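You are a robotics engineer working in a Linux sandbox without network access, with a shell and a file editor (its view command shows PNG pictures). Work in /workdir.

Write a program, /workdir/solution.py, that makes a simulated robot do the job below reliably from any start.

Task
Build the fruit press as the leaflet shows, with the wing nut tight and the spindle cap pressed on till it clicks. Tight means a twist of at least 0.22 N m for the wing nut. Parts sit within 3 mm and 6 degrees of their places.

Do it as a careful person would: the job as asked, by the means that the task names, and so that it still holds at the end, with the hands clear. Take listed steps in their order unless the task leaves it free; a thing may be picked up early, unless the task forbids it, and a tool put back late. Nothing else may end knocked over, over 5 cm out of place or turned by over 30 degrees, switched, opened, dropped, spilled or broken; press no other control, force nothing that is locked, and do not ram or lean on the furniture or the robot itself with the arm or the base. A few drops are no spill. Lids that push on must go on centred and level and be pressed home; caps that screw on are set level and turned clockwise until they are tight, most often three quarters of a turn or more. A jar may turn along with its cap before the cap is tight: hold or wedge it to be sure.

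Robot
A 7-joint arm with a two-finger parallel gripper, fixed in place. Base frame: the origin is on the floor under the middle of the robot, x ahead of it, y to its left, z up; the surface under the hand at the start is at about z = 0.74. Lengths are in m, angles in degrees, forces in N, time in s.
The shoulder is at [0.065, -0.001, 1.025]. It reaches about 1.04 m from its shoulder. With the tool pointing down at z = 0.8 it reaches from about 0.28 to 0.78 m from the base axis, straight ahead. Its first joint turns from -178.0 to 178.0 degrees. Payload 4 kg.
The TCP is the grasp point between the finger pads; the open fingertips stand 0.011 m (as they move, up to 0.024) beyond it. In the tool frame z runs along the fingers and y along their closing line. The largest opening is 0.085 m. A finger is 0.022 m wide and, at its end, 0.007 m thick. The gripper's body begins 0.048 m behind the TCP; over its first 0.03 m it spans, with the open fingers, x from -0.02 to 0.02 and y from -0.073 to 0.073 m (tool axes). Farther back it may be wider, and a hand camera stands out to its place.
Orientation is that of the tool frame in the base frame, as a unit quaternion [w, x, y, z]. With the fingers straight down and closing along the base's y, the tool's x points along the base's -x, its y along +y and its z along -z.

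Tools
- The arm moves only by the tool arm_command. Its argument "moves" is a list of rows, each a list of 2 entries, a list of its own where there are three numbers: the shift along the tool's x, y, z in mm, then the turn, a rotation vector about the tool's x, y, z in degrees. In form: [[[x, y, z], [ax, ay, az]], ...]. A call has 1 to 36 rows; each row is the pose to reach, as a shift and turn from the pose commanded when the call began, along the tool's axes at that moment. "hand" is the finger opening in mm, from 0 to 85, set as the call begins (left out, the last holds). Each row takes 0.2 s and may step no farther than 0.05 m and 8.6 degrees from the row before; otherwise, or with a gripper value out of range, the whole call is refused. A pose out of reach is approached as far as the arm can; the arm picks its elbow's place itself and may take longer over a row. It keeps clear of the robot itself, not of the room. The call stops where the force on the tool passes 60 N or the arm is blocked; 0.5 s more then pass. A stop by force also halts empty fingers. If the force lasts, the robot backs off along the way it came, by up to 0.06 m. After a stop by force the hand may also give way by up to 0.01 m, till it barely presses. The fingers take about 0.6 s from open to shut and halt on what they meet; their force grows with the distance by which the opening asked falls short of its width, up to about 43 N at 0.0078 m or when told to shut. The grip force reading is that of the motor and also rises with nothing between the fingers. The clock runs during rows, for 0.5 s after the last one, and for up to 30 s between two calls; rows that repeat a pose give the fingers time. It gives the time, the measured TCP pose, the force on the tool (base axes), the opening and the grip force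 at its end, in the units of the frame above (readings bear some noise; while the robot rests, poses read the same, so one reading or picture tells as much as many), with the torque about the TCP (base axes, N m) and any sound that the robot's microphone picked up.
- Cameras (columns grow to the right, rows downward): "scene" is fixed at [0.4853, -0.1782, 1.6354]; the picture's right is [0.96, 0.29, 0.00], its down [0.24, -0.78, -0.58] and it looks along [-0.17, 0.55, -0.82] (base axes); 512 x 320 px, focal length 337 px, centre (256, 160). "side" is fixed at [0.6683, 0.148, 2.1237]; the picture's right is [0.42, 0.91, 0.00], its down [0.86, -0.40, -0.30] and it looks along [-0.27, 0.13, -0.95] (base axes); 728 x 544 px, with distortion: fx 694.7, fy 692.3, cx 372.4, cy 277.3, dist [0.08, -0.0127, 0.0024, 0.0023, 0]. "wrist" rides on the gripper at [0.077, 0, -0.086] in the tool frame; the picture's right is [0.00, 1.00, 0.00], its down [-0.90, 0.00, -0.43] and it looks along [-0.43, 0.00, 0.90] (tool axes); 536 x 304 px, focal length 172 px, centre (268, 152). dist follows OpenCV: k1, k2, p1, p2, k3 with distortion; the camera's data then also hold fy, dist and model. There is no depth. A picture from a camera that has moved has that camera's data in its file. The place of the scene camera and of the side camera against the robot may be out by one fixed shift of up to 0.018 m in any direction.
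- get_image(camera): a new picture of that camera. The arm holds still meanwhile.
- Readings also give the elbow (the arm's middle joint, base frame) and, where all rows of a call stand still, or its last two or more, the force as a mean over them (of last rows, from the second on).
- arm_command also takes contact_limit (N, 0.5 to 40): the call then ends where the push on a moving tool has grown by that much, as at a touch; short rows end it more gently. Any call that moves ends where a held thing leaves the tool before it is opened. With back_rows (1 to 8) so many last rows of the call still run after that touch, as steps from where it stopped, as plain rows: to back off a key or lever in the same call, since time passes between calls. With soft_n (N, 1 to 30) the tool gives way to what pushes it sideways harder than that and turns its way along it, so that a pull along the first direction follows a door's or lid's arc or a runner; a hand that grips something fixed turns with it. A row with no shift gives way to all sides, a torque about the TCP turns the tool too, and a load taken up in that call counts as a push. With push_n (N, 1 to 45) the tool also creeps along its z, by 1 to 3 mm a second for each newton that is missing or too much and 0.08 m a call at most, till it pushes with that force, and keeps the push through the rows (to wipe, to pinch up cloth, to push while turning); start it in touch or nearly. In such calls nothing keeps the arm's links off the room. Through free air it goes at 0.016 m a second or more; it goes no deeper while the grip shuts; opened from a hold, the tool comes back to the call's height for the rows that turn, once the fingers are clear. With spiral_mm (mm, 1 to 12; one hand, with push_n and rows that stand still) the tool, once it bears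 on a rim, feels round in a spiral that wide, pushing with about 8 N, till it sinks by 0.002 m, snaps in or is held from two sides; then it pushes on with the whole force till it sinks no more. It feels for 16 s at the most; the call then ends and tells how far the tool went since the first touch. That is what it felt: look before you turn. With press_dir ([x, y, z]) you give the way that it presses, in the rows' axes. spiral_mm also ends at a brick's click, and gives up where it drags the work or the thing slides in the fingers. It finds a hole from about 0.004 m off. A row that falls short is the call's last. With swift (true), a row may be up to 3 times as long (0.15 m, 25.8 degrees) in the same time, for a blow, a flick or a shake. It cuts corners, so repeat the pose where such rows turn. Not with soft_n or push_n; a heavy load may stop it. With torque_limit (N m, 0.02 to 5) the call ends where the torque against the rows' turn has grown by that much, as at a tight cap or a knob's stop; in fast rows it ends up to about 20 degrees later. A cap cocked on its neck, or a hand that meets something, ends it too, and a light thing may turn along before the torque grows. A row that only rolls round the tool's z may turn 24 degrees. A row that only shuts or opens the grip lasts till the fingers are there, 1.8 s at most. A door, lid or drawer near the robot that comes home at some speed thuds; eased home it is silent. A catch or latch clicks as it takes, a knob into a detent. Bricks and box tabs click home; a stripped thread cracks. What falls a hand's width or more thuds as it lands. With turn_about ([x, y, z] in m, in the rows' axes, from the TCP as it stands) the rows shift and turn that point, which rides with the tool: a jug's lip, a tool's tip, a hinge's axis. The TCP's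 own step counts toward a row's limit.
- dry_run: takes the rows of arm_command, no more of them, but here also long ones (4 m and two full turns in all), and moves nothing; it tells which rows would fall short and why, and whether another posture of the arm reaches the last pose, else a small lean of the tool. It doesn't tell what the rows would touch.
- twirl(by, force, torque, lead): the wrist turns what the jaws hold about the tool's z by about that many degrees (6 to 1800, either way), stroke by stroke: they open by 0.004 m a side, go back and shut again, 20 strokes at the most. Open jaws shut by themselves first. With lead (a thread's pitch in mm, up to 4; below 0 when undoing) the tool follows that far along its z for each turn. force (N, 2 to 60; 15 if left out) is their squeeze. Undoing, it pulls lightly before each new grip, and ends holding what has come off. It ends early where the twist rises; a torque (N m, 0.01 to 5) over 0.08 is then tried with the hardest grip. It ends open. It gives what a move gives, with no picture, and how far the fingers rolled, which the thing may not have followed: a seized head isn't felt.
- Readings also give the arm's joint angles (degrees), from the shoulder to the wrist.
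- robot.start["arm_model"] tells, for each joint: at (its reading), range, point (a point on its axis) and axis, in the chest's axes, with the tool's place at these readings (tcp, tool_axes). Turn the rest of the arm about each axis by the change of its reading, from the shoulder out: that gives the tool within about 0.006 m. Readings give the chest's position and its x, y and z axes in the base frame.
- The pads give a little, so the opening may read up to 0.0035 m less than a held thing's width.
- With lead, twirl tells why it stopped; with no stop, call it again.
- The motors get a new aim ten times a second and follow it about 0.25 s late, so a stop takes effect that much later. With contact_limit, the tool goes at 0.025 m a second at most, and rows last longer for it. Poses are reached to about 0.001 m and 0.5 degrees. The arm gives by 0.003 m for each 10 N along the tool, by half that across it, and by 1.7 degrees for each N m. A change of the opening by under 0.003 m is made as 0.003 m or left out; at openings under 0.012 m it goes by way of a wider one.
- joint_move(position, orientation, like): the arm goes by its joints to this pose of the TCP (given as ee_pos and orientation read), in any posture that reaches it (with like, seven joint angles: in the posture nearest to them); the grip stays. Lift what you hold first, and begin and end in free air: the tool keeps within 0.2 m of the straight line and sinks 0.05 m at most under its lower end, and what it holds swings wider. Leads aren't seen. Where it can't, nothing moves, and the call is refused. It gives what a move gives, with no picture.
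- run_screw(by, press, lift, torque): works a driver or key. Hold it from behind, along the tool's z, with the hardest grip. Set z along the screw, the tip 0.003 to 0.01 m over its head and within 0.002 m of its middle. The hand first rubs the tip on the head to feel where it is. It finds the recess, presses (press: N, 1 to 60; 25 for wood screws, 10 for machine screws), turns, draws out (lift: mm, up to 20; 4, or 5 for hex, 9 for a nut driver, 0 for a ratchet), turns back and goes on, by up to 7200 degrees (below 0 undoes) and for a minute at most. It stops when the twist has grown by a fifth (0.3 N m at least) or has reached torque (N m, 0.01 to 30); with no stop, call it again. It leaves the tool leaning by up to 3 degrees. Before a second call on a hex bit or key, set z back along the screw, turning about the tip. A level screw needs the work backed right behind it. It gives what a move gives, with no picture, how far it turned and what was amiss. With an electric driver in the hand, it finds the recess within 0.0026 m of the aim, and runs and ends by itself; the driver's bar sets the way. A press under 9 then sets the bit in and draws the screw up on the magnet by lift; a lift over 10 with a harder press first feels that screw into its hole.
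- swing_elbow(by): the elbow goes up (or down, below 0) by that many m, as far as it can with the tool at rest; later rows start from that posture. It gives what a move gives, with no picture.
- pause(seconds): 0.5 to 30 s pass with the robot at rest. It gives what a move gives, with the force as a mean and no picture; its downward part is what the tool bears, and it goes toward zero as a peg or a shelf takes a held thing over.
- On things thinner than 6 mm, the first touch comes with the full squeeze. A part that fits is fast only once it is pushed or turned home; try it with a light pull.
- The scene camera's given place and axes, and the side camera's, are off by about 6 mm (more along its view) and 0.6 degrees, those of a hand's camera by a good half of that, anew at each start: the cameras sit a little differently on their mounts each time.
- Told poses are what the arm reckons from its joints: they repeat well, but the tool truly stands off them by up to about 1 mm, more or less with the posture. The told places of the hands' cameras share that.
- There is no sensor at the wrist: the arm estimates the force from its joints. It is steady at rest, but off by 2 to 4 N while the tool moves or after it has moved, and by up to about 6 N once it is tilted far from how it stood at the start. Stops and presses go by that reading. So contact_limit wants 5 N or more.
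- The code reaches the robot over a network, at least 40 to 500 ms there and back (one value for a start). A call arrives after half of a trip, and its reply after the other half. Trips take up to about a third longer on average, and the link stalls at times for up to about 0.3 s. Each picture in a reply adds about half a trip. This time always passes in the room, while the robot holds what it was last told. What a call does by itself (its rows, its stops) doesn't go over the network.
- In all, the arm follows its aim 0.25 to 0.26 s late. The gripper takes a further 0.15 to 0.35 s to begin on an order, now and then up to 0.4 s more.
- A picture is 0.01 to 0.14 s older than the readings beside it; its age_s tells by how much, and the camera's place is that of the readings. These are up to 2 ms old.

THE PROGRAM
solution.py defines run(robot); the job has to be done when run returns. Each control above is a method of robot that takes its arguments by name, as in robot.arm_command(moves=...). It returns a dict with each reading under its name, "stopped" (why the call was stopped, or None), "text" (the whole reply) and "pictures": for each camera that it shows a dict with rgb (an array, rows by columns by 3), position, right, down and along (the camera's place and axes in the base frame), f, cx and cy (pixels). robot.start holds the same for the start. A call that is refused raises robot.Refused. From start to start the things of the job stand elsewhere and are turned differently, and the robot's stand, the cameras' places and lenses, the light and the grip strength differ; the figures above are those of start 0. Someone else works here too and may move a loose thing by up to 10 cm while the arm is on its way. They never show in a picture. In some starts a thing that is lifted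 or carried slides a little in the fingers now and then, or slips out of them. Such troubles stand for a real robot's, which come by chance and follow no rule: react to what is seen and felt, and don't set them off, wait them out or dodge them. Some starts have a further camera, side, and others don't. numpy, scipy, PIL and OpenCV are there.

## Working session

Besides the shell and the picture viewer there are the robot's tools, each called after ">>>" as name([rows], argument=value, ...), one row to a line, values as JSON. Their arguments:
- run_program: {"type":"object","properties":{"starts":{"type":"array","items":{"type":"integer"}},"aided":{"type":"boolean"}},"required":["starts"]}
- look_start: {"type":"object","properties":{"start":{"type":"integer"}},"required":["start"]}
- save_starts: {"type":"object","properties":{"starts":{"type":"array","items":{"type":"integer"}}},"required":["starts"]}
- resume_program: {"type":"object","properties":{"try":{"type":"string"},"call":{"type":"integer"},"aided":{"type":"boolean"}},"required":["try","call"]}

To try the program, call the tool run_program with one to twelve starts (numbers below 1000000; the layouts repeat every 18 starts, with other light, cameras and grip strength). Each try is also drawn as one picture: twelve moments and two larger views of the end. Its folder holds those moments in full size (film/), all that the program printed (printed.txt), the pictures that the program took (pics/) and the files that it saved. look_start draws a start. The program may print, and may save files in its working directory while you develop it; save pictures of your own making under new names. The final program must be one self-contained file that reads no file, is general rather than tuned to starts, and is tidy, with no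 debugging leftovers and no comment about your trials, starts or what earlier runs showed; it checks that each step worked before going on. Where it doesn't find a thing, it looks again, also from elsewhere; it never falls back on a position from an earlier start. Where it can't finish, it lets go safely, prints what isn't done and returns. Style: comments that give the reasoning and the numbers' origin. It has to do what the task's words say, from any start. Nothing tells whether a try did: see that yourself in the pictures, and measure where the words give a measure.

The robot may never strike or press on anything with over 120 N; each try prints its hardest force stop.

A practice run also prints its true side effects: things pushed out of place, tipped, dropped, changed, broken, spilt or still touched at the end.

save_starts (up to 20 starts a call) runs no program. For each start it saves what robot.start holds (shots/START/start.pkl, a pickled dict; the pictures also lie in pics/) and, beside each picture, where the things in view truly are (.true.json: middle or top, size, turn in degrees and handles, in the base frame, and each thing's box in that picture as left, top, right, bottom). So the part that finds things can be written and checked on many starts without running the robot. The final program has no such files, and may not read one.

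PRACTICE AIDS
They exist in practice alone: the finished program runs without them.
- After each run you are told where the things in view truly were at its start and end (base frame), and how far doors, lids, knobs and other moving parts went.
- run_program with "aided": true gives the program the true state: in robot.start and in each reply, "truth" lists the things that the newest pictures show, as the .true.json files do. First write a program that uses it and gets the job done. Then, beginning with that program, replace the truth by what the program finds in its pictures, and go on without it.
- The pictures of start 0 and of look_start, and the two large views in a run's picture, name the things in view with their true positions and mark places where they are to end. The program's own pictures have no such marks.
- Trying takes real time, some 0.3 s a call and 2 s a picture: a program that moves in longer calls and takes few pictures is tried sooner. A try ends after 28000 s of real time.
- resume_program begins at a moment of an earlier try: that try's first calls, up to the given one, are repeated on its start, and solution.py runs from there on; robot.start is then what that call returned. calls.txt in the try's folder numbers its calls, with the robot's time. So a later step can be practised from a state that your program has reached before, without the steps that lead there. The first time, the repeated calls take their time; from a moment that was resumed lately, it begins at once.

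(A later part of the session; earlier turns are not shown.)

View /workdir/v/a.png

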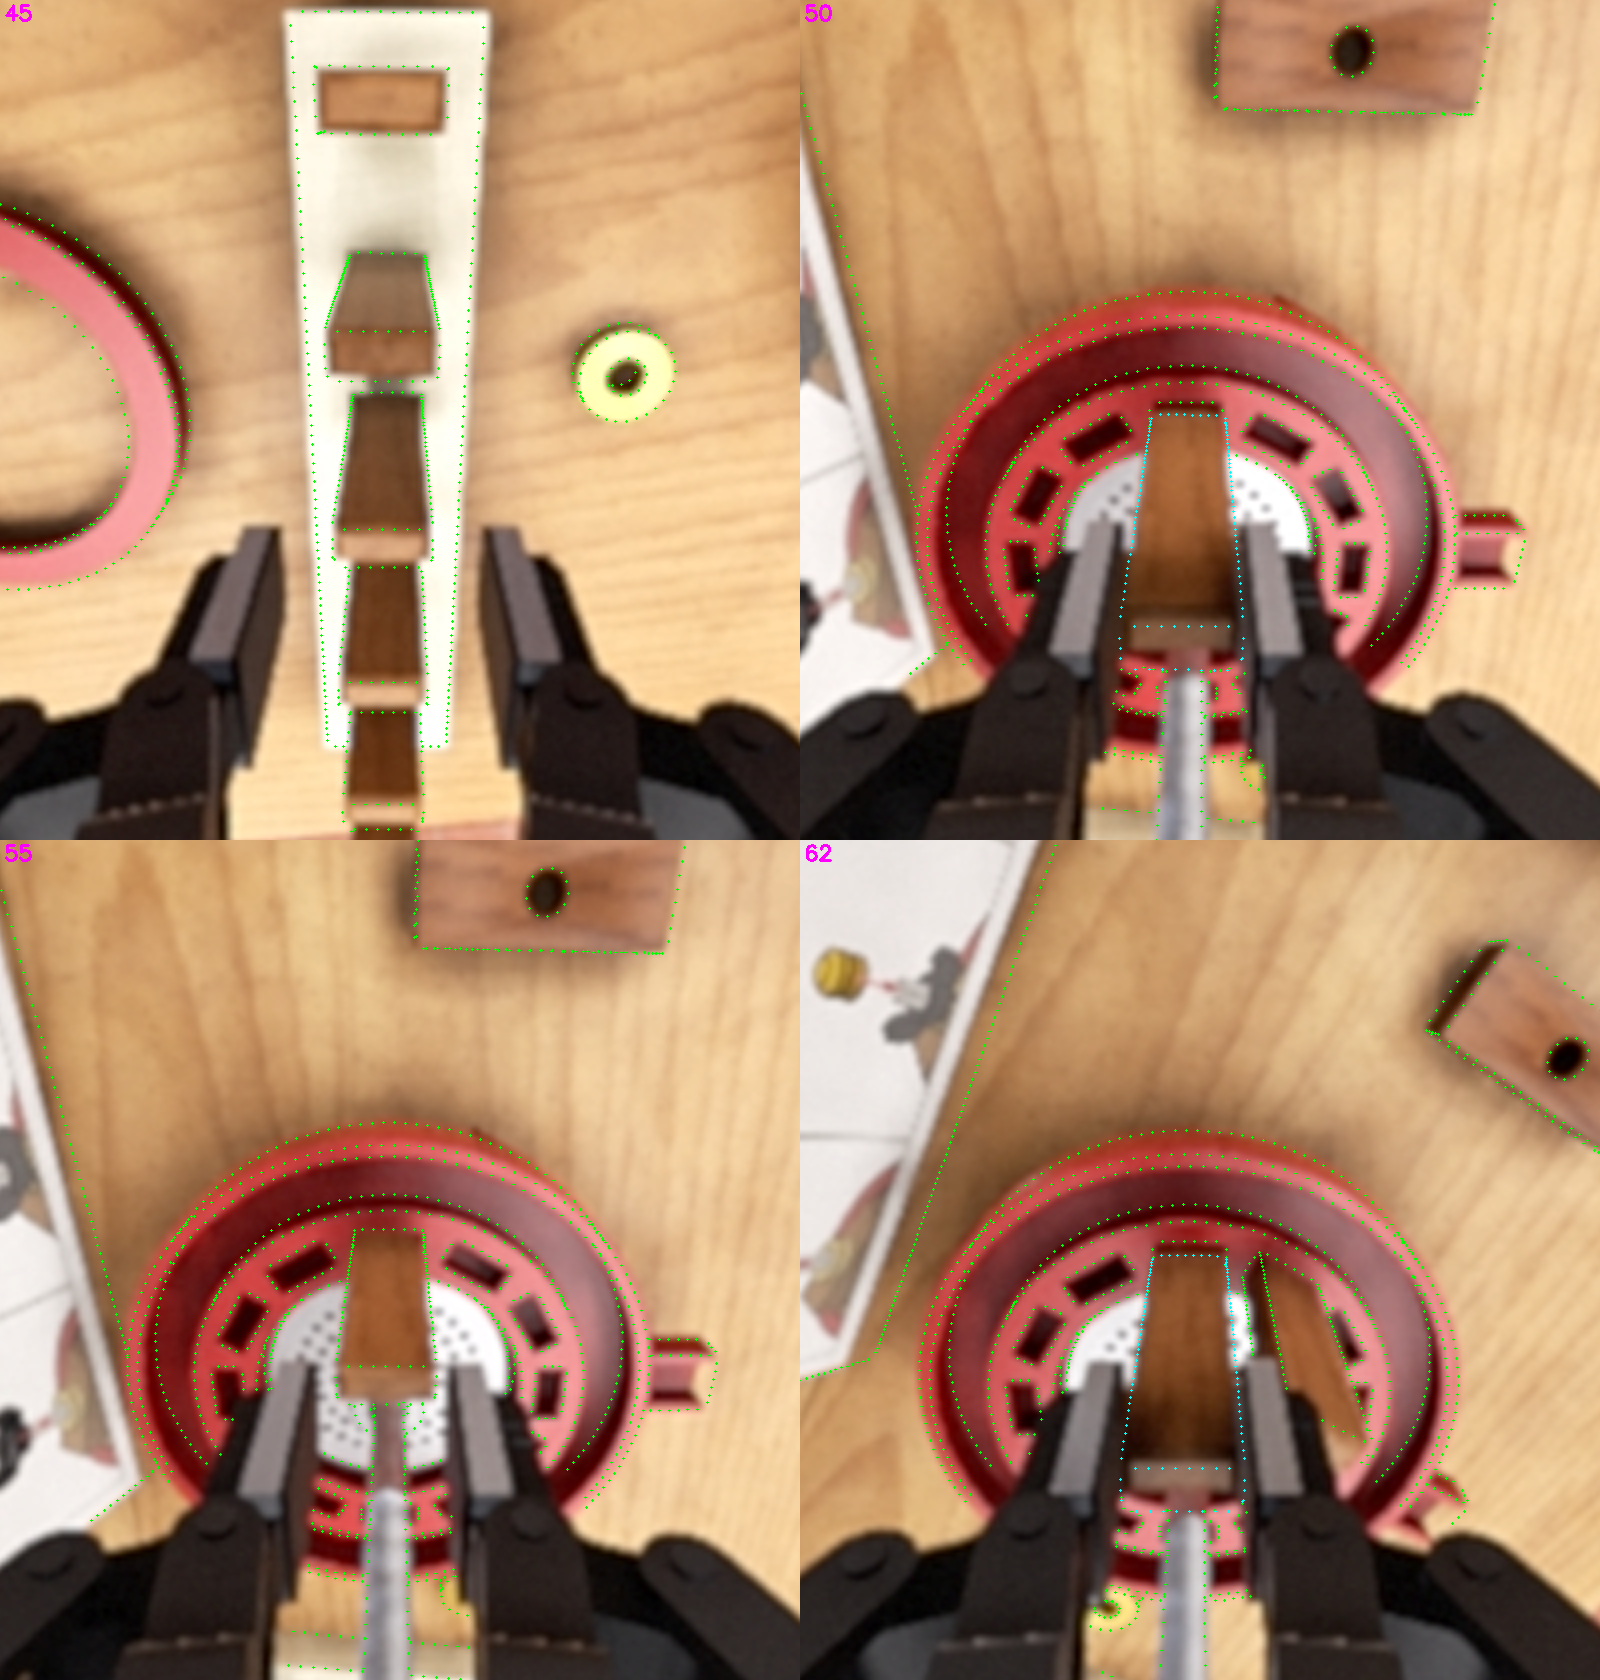

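```bash
cd /workdir && awk '$1>=49 && $1<=106' runs/016_start0/log.txt | grep -v "follow\|PLAN" | cut -c1-150
```

```text
 49 140.7    send 25 None  [0.3938, 0.4408, 0.91] err [-0.5, -0.7, -0.7] 0.0 F [-0.6, -1.1, 0.1] Tz 0.01 gap 0.022 d0.586 j6 65/66 j7 -98/-93 j3 9 
 50 140.7  held stave 0.7407407407407407 ([0.3, 0.5, -1.2], [0.2, -0.1, -0.1]) [0.3878 0.4473 0.8513] 0.2 ([0.388, 0.447, 0.85], -135.0, 1, [0.803, 0.
 51 142.2    send 1 None  [0.3955, 0.4412, 0.9055] err [0.8, 0.5, 0.6] 0.4 F [-0.4, -0.3, 0.5] Tz -0.03 gap 0.022 d0.588 j6 66/66 j7 -98/-93 j3 9 
 52 144.1    send 6 None {'contact_limit': 9} [0.3951, 0.4414, 0.8892] err [0.4, 0.7, 5.3] 0.4 F [-0.2, -1.9, 8.7] Tz 0.08 gap 0.022 d0.583 j6 63/64 j
 53 145.9    send 1 0.024  [0.3949, 0.4413, 0.8893] err [0.2, 0.6, 5.4] 0.4 F [0.9, -0.3, 1.5] Tz 0.05 gap 0.0236 d0.582 j6 63/64 j7 -98/-93 j3 9 
 54 147.3    send 3 None  [0.3948, 0.4412, 0.9192] err [0.1, 0.5, 1.3] 0.2 F [0.4, 0.0, -2.0] Tz -0.02 gap 0.0236 d0.592 j6 67/68 j7 -98/-93 j3 9 
 55 147.3 SEATED stave True 0.83 [0.3887 0.4473 0.8292] ([0.388, 0.447, 0.829], -135.0, 0, [0.782, 0.877])
 56 153.2    send 22 0.036  [0.1242, 0.608, 0.8844] err [0.7, 0.9, 0.5] 0.1 F [-0.5, -0.6, 2.4] Tz 0.08 gap 0.0357 d0.635 j6 70/70 j7 -47/-51 j3 -9 
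 58 156.0    send 8 None {'contact_limit': 9} [0.1207, 0.6069, 0.8514] err [-0.5, 0.2, 0.1] 0.1 F [0.8, -0.1, 1.0] Tz -0.01 gap 0.0357 d0.622 j6 64/65
 59 157.4    send 1 0  [0.1205, 0.6068, 0.8522] err [-0.7, 0.1, 0.9] 0.1 F [0.2, 0.1, 0.6] Tz 0.09 gap 0.022 d0.622 j6 64/65 j7 -48/-53 j3 -8 
 60 158.5    send 2 None  [0.1206, 0.6072, 0.8763] err [-0.6, 0.5, 1.0] 0.1 F [-0.1, -0.8, -2.2] Tz -0.01 gap 0.022 d0.628 j6 67/68 j7 -48/-52 j3 -9 
 61 163.8    send 22 None  [0.4123, 0.4708, 0.9101] err [-0.1, -0.2, -0.6] 0.3 F [0.6, -1.2, 0.6] Tz 0.01 gap 0.022 d0.619 j6 70/70 j7 -68/-67 j3 1 
 62 163.8  held stave 0.8090909090909091 ([0.3, 0.6, -0.3], [0.4, 0.3, -0.0]) [0.404  0.4733 0.8523] 0.7 ([0.404, 0.473, 0.852], -104.0, 1, [0.804, 0.
 63 165.3    send 1 None  [0.4113, 0.4718, 0.9039] err [-0.2, 0.2, -0.2] 0.2 F [0.7, -1.0, 0.5] Tz 0.05 gap 0.022 d0.620 j6 70/70 j7 -68/-68 j3 1 
 64 167.7    send 6 None {'contact_limit': 9} [0.4113, 0.4716, 0.8881] err [-0.2, -0.0, 5.0] 0.2 F [-0.9, -0.4, 2.1] Tz -0.12 gap 0.022 d0.615 j6 68/6
 65 169.2    send 1 0.024  [0.4113, 0.4716, 0.888] err [0.0, 0.0, -0.1] 0.0 F [-0.8, -0.4, 1.7] Tz -0.11 gap 0.0236 d0.615 j6 68/68 j7 -68/-68 j3 1 
 66 170.5    send 3 None  [0.4107, 0.4713, 0.9221] err [-0.6, -0.3, 0.0] 0.0 F [0.3, 0.0, -1.2] Tz 0.0 gap 0.0236 d0.625 j6 72/72 j7 -68/-68 j3 1 
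 67 170.5 SEATED stave True 0.75 [0.4035 0.4736 0.8292] ([0.402, 0.473, 0.829], -105.0, 0, [0.782, 0.877])
 68 175.0    send 15 0.036  [0.1934, 0.6604, 0.8821] err [0.3, 0.5, -1.8] 0.3 F [0.0, 0.6, -0.2] Tz 0.04 gap 0.0357 d0.695 j6 82/82 j7 -42/-44 j3 -7 
 70 177.8    send 8 None {'contact_limit': 9} [0.191, 0.6604, 0.8513] err [-0.1, 0.3, 0.1] 0.3 F [0.4, -0.2, 1.5] Tz 0.06 gap 0.0357 d0.683 j6 75/75 j
 71 179.3    send 1 0  [0.191, 0.6604, 0.8518] err [-0.1, 0.3, 0.6] 0.3 F [0.5, -0.2, 1.8] Tz 0.06 gap 0.022 d0.683 j6 75/75 j7 -42/-45 j3 -7 
 72 180.5    send 2 None  [0.1911, 0.6599, 0.8766] err [-0.0, -0.2, 1.4] 0.3 F [1.1, -0.8, -2.1] Tz 0.0 gap 0.022 d0.687 j6 78/79 j7 -42/-45 j3 -7 
 73 184.9    send 17 None  [0.4122, 0.5048, 0.9113] err [0.2, -1.2, 0.6] 0.3 F [-0.2, 0.3, 0.5] Tz 0.06 gap 0.022 d0.647 j6 75/75 j7 -40/-42 j3 -4 
 74 184.9  held stave 0.8240740740740741 ([-0.2, 0.5, -1.1], [0.3, -0.3, -0.0]) [0.4029 0.5023 0.8527] 0.2 ([0.404, 0.503, 0.853], -74.0, 1, [0.806, 0
 75 186.4    send 1 None  [0.4131, 0.507, 0.9046] err [0.1, 1.2, -0.2] 0.5 F [0.4, -0.2, 1.3] Tz -0.03 gap 0.022 d0.647 j6 74/74 j7 -40/-42 j3 -4 
 76 188.2    send 6 None {'contact_limit': 9} [0.4126, 0.5069, 0.8995] err [-0.4, 1.1, 15.7] 0.4 F [0.3, -0.6, 0.5] Tz 0.12 gap 0.022 d0.645 j6 73/73 
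 77 189.3    send 2 None  [0.4124, 0.5067, 0.9116] err [-0.2, -0.2, -0.2] 0.1 F [-0.7, -0.5, -2.0] Tz 0.04 gap 0.022 d0.648 j6 75/75 j7 -40/-42 j3 -4 
 78 189.3  held stave 0.8703703703703703 ([-1.6, -0.4, -0.8], [-0.3, 0.4, 0.0]) [0.402  0.5039 0.8522] 0.1 ([0.404, 0.504, 0.854], -75.0, 2, [0.806, 0
 79 190.7    send 1 None  [0.4148, 0.5065, 0.9061] err [0.9, 0.2, 0.5] 0.5 F [-0.6, 0.4, 0.0] Tz -0.06 gap 0.022 d0.646 j6 74/73 j7 -39/-41 j3 -4 
 80 192.7    send 6 None {'contact_limit': 9} [0.414, 0.5065, 0.8875] err [0.1, 0.2, 2.9] 0.5 F [-0.9, -1.6, 5.5] Tz 0.0 gap 0.022 d0.642 j6 71/71 j7 
 81 194.6    send 1 0.024  [0.4138, 0.5063, 0.8875] err [-0.1, -0.0, 2.9] 0.5 F [1.2, -0.4, 0.8] Tz 0.02 gap 0.0236 d0.641 j6 71/71 j7 -39/-41 j3 -4 
 82 195.9    send 3 None  [0.4142, 0.5066, 0.9194] err [0.3, 0.3, 0.8] 0.5 F [-0.1, -0.2, -1.3] Tz -0.08 gap 0.0236 d0.650 j6 76/76 j7 -39/-41 j3 -4 
 83 195.9 SEATED stave True 0.88 [0.4038 0.5032 0.8292] ([0.402, 0.503, 0.829], -75.0, 0, [0.782, 0.877])
 84 199.9    send 12 0.036  [0.4982, 0.2902, 0.8836] err [1.1, 0.8, -0.3] 0.3 F [0.6, -0.6, 0.1] Tz -0.05 gap 0.0357 d0.553 j6 59/59 j7 11/5 j3 -11 
 86 202.7    send 8 None {'contact_limit': 9} [0.4961, 0.2873, 0.8512] err [-0.2, -0.9, -0.0] 0.3 F [0.2, -0.1, 1.9] Tz 0.0 gap 0.0357 d0.534 j6 52/52
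 87 204.3    send 1 0  [0.4959, 0.2883, 0.8516] err [-0.4, 0.1, 0.4] 0.4 F [0.6, -0.7, 2.4] Tz -0.02 gap 0.022 d0.535 j6 52/52 j7 12/5 j3 -11 
 88 205.4    send 2 None  [0.4959, 0.2872, 0.8751] err [-0.4, -1.0, -0.1] 0.3 F [0.5, -0.8, -2.2] Tz -0.03 gap 0.022 d0.541 j6 55/56 j7 12/5 j3 -11 
 89 209.7    send 17 None  [0.3943, 0.5348, 0.911] err [-0.9, -0.8, 0.3] 0.3 F [0.2, 0.5, -0.2] Tz -0.05 gap 0.022 d0.659 j6 76/76 j7 -13/-18 j3 -11 
 90 209.7  held stave 0.8425925925925926 ([0.9, 0.3, -1.0], [0.2, -0.4, -0.0]) [0.3884 0.5291 0.8524] 0.6 ([0.388, 0.53, 0.852], -45.0, 0, [0.804, 0.8
 91 211.1    send 1 None  [0.3951, 0.5362, 0.9045] err [0.5, 0.2, -0.2] 0.4 F [0.2, -0.7, -0.6] Tz 0.03 gap 0.022 d0.662 j6 77/77 j7 -13/-17 j3 -11 
 92 212.8    send 6 None {'contact_limit': 9} [0.3947, 0.5359, 0.9005] err [0.1, -0.1, 16.8] 0.4 F [-0.9, -0.1, 0.1] Tz 0.02 gap 0.022 d0.661 j6 77/77
 93 213.7    send 1 None  [0.3951, 0.5355, 0.9126] err [0.4, -0.4, 0.9] 0.2 F [-0.9, -0.9, -1.2] Tz -0.09 gap 0.022 d0.664 j6 78/78 j7 -13/-17 j3 -11 
 94 213.7  held stave 0.8518518518518519 ([-1.0, -0.3, -1.0], [-0.1, 0.4, -0.0]) [0.3885 0.5286 0.8531] 0.5 ([0.389, 0.529, 0.853], -45.0, 1, [0.805, 
 95 215.2    send 1 None  [0.3942, 0.5369, 0.9049] err [-0.3, 0.7, -0.8] 0.1 F [0.4, -0.6, -0.3] Tz -0.02 gap 0.022 d0.660 j6 76/76 j7 -13/-18 j3 -11 
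 96 217.0    send 6 None {'contact_limit': 9} [0.3944, 0.5369, 0.9006] err [-0.1, 0.7, 15.9] 0.1 F [-0.1, 0.9, -1.1] Tz -0.08 gap 0.022 d0.659 j6 76/7
 97 218.2    send 2 None  [0.3942, 0.5373, 0.9131] err [-0.2, 0.4, 0.4] 0.1 F [0.5, -0.5, -1.5] Tz -0.03 gap 0.022 d0.662 j6 77/78 j7 -13/-18 j3 -11 
 98 218.2  held stave 0.87 ([-1.5, -0.6, -0.3], [-0.1, 0.5, 0.0]) [0.3875 0.5298 0.8532] 0.5 ([0.388, 0.531, 0.854], -45.0, 2, [0.806, 0.901])
 99 219.6    send 1 None  [0.3948, 0.537, 0.9064] err [0.1, -0.7, 0.3] 0.4 F [-0.5, -0.3, 0.1] Tz 0.02 gap 0.022 d0.659 j6 76/76 j7 -13/-17 j3 -11 
100 221.4    send 6 None {'contact_limit': 9} [0.3952, 0.5371, 0.9006] err [0.5, -0.6, 15.5] 0.3 F [-0.3, 0.1, 0.2] Tz -0.1 gap 0.022 d0.658 j6 75/75 
101 222.6    send 2 None  [0.3949, 0.5375, 0.9138] err [-0.3, 0.4, 0.7] 0.1 F [0.3, -0.4, -1.4] Tz -0.04 gap 0.022 d0.661 j6 77/77 j7 -13/-17 j3 -11 
102 222.6  held stave 0.9 ([-1.3, 0.1, 0.0], [0.0, 0.8, -0.0]) [0.3876 0.5301 0.8539] 1.1 ([0.388, 0.531, 0.854], -45.0, 2, [0.807, 0.902])
103 224.0    send 1 None  [0.3939, 0.5353, 0.9065] err [-0.7, -0.4, 0.2] 0.4 F [-0.5, 0.3, -0.9] Tz -0.03 gap 0.022 d0.654 j6 74/74 j7 -13/-18 j3 -11 
104 225.9    send 6 None {'contact_limit': 9} [0.3947, 0.5359, 0.8887] err [0.1, 0.2, 3.4] 0.2 F [-0.1, -1.1, 6.7] Tz -0.03 gap 0.022 d0.649 j6 71/72 
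105 227.8    send 1 0.024  [0.3946, 0.536, 0.8888] err [0.0, 0.3, 3.5] 0.3 F [0.8, -0.6, 1.0] Tz -0.02 gap 0.0236 d0.649 j6 72/72 j7 -13/-18 j3 -11 
106 229.1    send 3 None  [0.3943, 0.5351, 0.9192] err [-0.3, -0.6, -0.1] 0.3 F [0.9, -0.8, -2.1] Tz -0.03 gap 0.0236 d0.657 j6 76/76 j7 -13/-18 j3 -1
```

```bash
cd /workdir && ls && cat mk.sh && wc -l src/* dev/* && cat src/p1* src/p2*
```

```text
dev
mk.sh
pics
runs
shots
solution.py
src
start0
v
#!/bin/bash
# mk.sh [extra files...]: builds solution.py from the sources
cd /workdir; cat src/p[0-9]*.py "$@" > solution.py; python3 -c "import ast;ast.parse(open('solution.py').read())" && wc -l solution.py
   230 src/p1_geometry.py
    82 src/p2_shapes.py
   335 src/p3_vision.py
   134 src/p4_arm.py
   186 src/p5_bench.py
   105 src/p6_plan.py
   176 src/p7_job.py
   107 dev/base.py
     3 dev/cal.pkl
     2 dev/cal0.npy
    25 dev/e1.py
    53 dev/e10.py
    49 dev/e11.py
    49 dev/e12.py
    19 dev/e13.py
    31 dev/e2.py
    46 dev/e3.py
    29 dev/e4.py
    17 dev/e5.py
    34 dev/e6.py
    24 dev/e7.py
    32 dev/e8.py
    37 dev/e9.py
    43 dev/hand.py
    88 dev/hook.py
    66 dev/lib.py
    24 dev/m1.py
    24 dev/m1b.py
    17 dev/m2.py
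    22 dev/m3.py
    34 dev/m4.py
    12 dev/m5.py
    50 dev/meas.py
     6 dev/ov.py
    13 dev/t1.py
    32 dev/t10.py
    12 dev/t11.py
    21 dev/t2.py
    10 dev/t3.py
    32 dev/t4.py
    13 dev/t5.py
    17 dev/t6.py
    14 dev/t7.py
    12 dev/t8.py
    18 dev/t9.py
    11 dev/v1.py
    16 dev/v2.py
  2412 total
"""Builds the fruit press as its leaflet shows.

Order of the leaflet: drain disc, six staves on the side away from the spout, the other six,
hoop, pressing plate, block (across the spout's direction), thrust collar, wing nut, cap.

Everything is found with the wrist camera.  A sweep over the bench finds the parts by colour and
shape; just before each grip and each insertion a close picture is matched to the parts' edges.
Grips and paths are chosen against a model of the hand, the arm's reach and all things seen.

Lengths are in m and angles in degrees.  Poses are 4 x 4 matrices in the base frame.
"""
import copy
import functools

import cv2
import numpy as np
from numpy.linalg import inv, norm
from scipy.optimize import linear_sum_assignment
from scipy.spatial import KDTree
from scipy.spatial.transform import Rotation

X, Y, Z = np.eye(3)


# ---------------------------------------------------------------------------------------- poses

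def shift(x=0.0, y=0.0, z=0.0):
    T = np.eye(4)
    T[:3, 3] = x, y, z
    return T


def spin(axis, angle=1.0):
    T = np.eye(4)
    T[:3, :3] = cv2.Rodrigues(np.radians(angle) * np.asarray(axis, float))[0]
    return T


def about(point, T):
    """The motion T, made about a point instead of the origin."""
    return shift(*point) @ T @ shift(*-np.asarray(point))


def nudge(x):
    """A small motion from three shifts and a rotation vector."""
    return shift(*x[:3]) @ spin(x[3:6])


def carry(T, points):
    return np.asarray(points) @ T[:3, :3].T + T[:3, 3]


def turn_between(A, B):
    """Rotation vector from pose A to pose B, in A's axes."""
    return Rotation.from_matrix(A[:3, :3].T @ B[:3, :3]).as_rotvec(degrees=True)


def apart(A, B):
    return norm(A[:3, 3] - B[:3, 3])


def wrap(angle, period=360):
    return (angle + period / 2) % period - period / 2


def bearing(v):
    return np.degrees(np.arctan2(v[1], v[0]))


def toward(angle):
    return np.array([np.cos(np.radians(angle)), np.sin(np.radians(angle)), 0.0])


def tilt_of(T):
    return np.degrees(np.arccos(np.clip(T[2, 2], -1, 1)))


def tipping(a, b):
    """The shortest rotation vector that takes the unit vector a to b."""
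    axis = np.cross(a, b)
    return axis / max(norm(axis), 1e-12) * np.degrees(np.arctan2(norm(axis), a @ b))


def steps(low, high, step):
    """Middles of equal pieces, none longer than step, from low to high."""
    n = max(1, int(np.ceil((high - low) / step)))
    return low + (np.arange(n) + 0.5) * (high - low) / n


def ticks(low, high, step):
    """Evenly spaced values from low to high, both included, no more than step apart."""
    return np.linspace(low, high, max(1, int(np.ceil(abs(high - low) / step - 1e-9))) + 1)


def grid(*axes):
    return np.stack(np.meshgrid(*axes, indexing="ij"), -1).reshape(-1, len(axes))


def circle(radius, z, step):
    a = steps(0, 2 * np.pi, min(0.5, step / max(radius, 1e-6)))
    return np.c_[radius * np.cos(a), radius * np.sin(a), np.full(len(a), z)]


# --------------------------------------------------------------------------------------- solids
# Things are lists of boxes and tubes.  The same solids give the edges to match in a picture,
# tell what hides what, and keep the hand off things.

class Solid:
    SKIN = 0.0003    # a solid must not hide its own edges, so rays meet it this much inside
    hollow = False   # a pocket or bore: only its mouth is seen, and it is in nothing's way

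    def moved(self, T):
        other = copy.copy(self)
        other.set(T @ self.at)
        return other

    def set(self, at):
        self.at, self.back = at, inv(at)
        extent = abs(at[:3, :3]) @ self.corner
        self.low, self.high = at[:3, 3] - extent, at[:3, 3] + extent

    def distance(self, points):
        q = self.outside(carry(self.back, points))
        return norm(np.maximum(q, 0), axis=-1) + np.minimum(q.max(-1), 0)

    def hides(self, points, eye):
        start = carry(self.back, points)
        ray = carry(self.back, eye) - start
        return self.crossed(start, np.where(abs(ray) < 1e-9, 1e-9, ray))

    def edges(self, eye, step):
        points, along = self.local_edges(carry(self.back, eye), step)
        return carry(self.at, points), along @ self.at[:3, :3].T

    def surface(self, step):
        return carry(self.at, self.local_surface(step))


class Box(Solid):
    def __init__(self, size, at, colour=None, hollow=False):
        self.half = self.corner = np.array(size) / 2
        self.colour, self.hollow, self.bound = colour, hollow, norm(self.half)
        self.set(at)

    def outside(self, p):
        return abs(p) - self.half

    def crossed(self, start, ray):
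        half = self.half - self.SKIN
        a, b = (-half - start) / ray, (half - start) / ray
        return np.maximum(np.minimum(a, b).max(1), 0) < np.minimum(np.maximum(a, b).min(1), 1)

    def local_edges(self, eye, step):
        points, along = [], []
        for k, half in enumerate(self.half):
            axes = [[-h, h] for h in self.half]
            axes[k] = steps(-half + 0.0015, half - 0.0015, step)   # corners are blurred
            points.append(grid(*axes))
            along.append(np.tile(np.eye(3)[k], (len(points[-1]), 1)))
        points, along = np.vstack(points), np.vstack(along)
        keep = (points[:, 2] == self.half[2]) | (not self.hollow)
        return points[keep], along[keep]

    def local_surface(self, step):
        p = grid(*[ticks(-h, h, step) for h in self.half])
        return p[(abs(p) > self.half - 1e-9).any(1)]


class Tube(Solid):
    """A cylinder along z, with or without a bore."""

    def __init__(self, radius, low, high, colour=None, bore=0.0, hollow=False, at=shift()):
        self.radius, self.bore, self.half = radius, bore, (high - low) / 2
        self.colour, self.hollow, self.bound = colour, hollow, np.hypot(radius, self.half)
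        self.corner = np.array([radius, radius, self.half])
        self.set(at @ shift(z=(low + high) / 2))

    def outside(self, p):
        r = np.hypot(p[..., 0], p[..., 1])
        side = np.maximum(r - self.radius, self.bore - r) if self.bore else r - self.radius
        return np.stack([side, abs(p[..., 2]) - self.half], -1)

    def crossed(self, start, ray):
        def within(radius):
            a = (ray[:, :2] ** 2).sum(1)
            middle = -(start[:, :2] * ray[:, :2]).sum(1) / a
            half = np.sqrt(np.maximum(middle ** 2 - ((start[:, :2] ** 2).sum(1) - radius ** 2) / a, 0))
            return middle - half, middle + half

        ends = (np.array([[-1], [1]]) * (self.half - self.SKIN) - start[:, 2]) / ray[:, 2]
        enter, leave = within(self.radius - self.SKIN)
        enter = np.maximum(np.maximum(enter, ends.min(0)), 0)
        leave = np.minimum(np.minimum(leave, ends.max(0)), 1)
        open_from, open_to = within(self.bore + self.SKIN if self.bore else 0)
        return (enter < leave) & ((enter < open_from) | (leave > open_to))

    def local_edges(self, eye, step):
        rims = [(self.radius, self.half)]
        if not self.hollow:
            rims += [(self.radius, -self.half)] + [(self.bore, s * self.half) for s in (1, -1) if self.bore]
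        points = np.vstack([circle(r, z, step) for r, z in rims])
        along = np.cross(Z, points)
        along /= norm(along, axis=1)[:, None]
        if not self.hollow and norm(eye[:2]) > self.radius and self.half > 0.003:
            # the two lines where the side turns away from the eye
            opening = np.degrees(np.arccos(self.radius / norm(eye[:2])))
            heights = steps(-self.half + 0.0015, self.half - 0.0015, step)[:, None] * Z
            for side in (1, -1):
                points = np.vstack([points, self.radius * toward(bearing(eye) + side * opening) + heights])
                along = np.vstack([along, np.tile(Z, (len(heights), 1))])
        return points, along

    def local_surface(self, step):
        rings = [(r, z) for r in ticks(self.bore, self.radius, step) for z in (-self.half, self.half)]
        rings += [(self.radius, z) for z in ticks(-self.half, self.half, step)[1:-1]]
        return np.vstack([circle(r, z, step) for r, z in rings])


def placed(shape, T):
    return [solid.moved(T) for solid in shape]


def hidden(points, eye, solids):
    out = np.zeros(len(points), bool)
    for solid in solids:
        if not solid.hollow and len(points):
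            out |= solid.hides(points, eye)
    return out


# ------------------------------------------------------------------------------ the press's kit
# Sizes were measured in close pictures and by touch.  Each thing's origin is the middle of its
# underside, with z up when it stands as it does in the press.

BENCH = 0.74
SLOT_CIRCLE, SLOT_MOUTH, SLOT_FLOOR = 0.058, 0.056, 0.042
SPINDLE_TOP = 0.215
STAVE = np.array([0.010, 0.022, 0.095])   # x is its thickness, which is radial in the press
RACK_PITCH, RACK_FLOOR, RACK_TOP = 0.044, 0.006, 0.020

# Places of the staves in the stand's frame, whose -y is the spout.  The leaflet begins with
# the first six.
SLOTS = [spin(Z, 30 * k) @ shift(SLOT_CIRCLE, 0, SLOT_FLOOR) for k in range(12)]
POCKETS = [shift((k - 2.5) * RACK_PITCH, 0, RACK_FLOOR) for k in range(6)]


def socket(seat):
    """The hole for a stave: 14 mm deep, with 0.5 mm of play all round."""
    return Box((0.011, 0.023, 0.014), seat @ shift(z=0.007), hollow=True)


SHAPES = {
    "stand": [Tube(0.092, 0.030, 0.060, "red", bore=0.0885),
              Tube(0.0885, 0.030, 0.040, "red"),
              Tube(0.070, 0.040, SLOT_MOUTH, "red", bore=0.048),
              Box((0.024, 0.028, 0.012), shift(0, -0.106, 0.044), "red"),
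              Tube(0.005, 0.040, SPINDLE_TOP)] + [socket(s) for s in SLOTS],
    "leaflet": [Box((0.330, 0.416, 0.004), shift(z=0.147) @ spin(Y, -60), "pale")],
    "rack": [Box((0.264, 0.050, RACK_TOP), shift(z=RACK_TOP / 2), "pale")] + [socket(p) for p in POCKETS],
    "stave": [Box(STAVE, shift(z=STAVE[2] / 2), "wood")],
    "disc": [Tube(0.045, 0, 0.003, "pale"), Tube(0.012, 0.003, 0.024, "pale", bore=0.0065)],
    "hoop": [Tube(0.069, 0, 0.013, "red", bore=0.065), Tube(0.069, 0.013, 0.017, "red", bore=0.053)],
    "plate": [Tube(0.050, 0, 0.015), Tube(0.012, 0.015, 0.085, "black", bore=0.0065)],
    "block": [Box((0.080, 0.032, 0.020), shift(z=0.010), "wood"), Tube(0.0065, 0, 0.020, hollow=True)],
    "collar": [Tube(0.016, 0, 0.010, "brass", bore=0.0065)],
    "nut": [Tube(0.012, 0, 0.014, "black", bore=0.006)]
    + [Box((0.016, 0.006, 0.014), spin(Z, a) @ shift(0.0185, 0, 0.0135) @ spin(Y, -30), "black") for a in (0, 180)],
    "cap": [Tube(0.0105, 0, 0.0135, "yellow"), Tube(0.006, 0.0135, 0.018, "yellow")],
}


# ------------------------------------------------------------------------------------- the hand

def fingertip(gap):
    """How far the tips stand beyond the TCP.  The fingers swing on links 57 mm long, which
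    gives the stated 11 mm when open and 24 mm when shut."""
    return np.sqrt(0.0571 ** 2 - (gap / 2 - 0.0055) ** 2) - 0.0328


def hand_shape(gap):
    """The gripper, its camera and the wrist in the tool frame, as seen in the fixed cameras."""
    def box(x, y, z):
        return Box([b - a for a, b in (x, y, z)], shift(*[(a + b) / 2 for a, b in (x, y, z)]))

    def link(a, b, width):
        run = np.subtract(b, a)
        at = shift(0, *np.add(a, b) / 2) @ spin(X, np.degrees(np.arctan2(run[1], run[0])))
        return Box((width, norm(run) + 0.008, 0.012), at)

    y, tip = gap / 2, fingertip(gap)
    swing = np.radians(40.4) - np.arcsin((y - 0.0055) / 0.0571)
    knee = 0.0306 + 0.0317 * np.cos(swing - 0.12), -0.0838 + 0.0317 * np.sin(swing - 0.12)
    finger = [box((-0.011, 0.011), (y, y + 0.007), (tip - 0.0375, tip)),
              box((-0.0065, 0.0065), (y + 0.007, y + 0.013), (tip - 0.0375, tip - 0.006)),
              link((y + 0.0072, tip - 0.0445), (y + 0.0251, tip - 0.051), 0.027),
              link((0.0127, -0.0773), (y + 0.0072, tip - 0.0445), 0.039),
              link((y + 0.0251, tip - 0.051), knee, 0.027),
              link((0.0306, -0.0838), knee, 0.027)]
    body = [box((-0.02, 0.02), (-0.02, 0.02), (-0.078, -0.048)),
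            box((-0.03, 0.03), (-0.0375, 0.0375), (-0.096, -0.078)),
            Tube(0.0375, -0.140, -0.096), Tube(0.047, -0.355, -0.140),
            box((-0.054, -0.033), (-0.017, 0.017), (-0.125, -0.085)),
            box((0.0375, 0.079), (-0.045, 0.045), (-0.178, -0.128)),
            box((0.0675, 0.0975), (-0.022, 0.022), (-0.128, -0.083))]
    return finger + placed(finger, spin(Z, 180)) + body


def hand_in_view(gap):
    """What of the hand its own camera sees: the fingers and the palm."""
    return hand_shape(gap)[:14]
```

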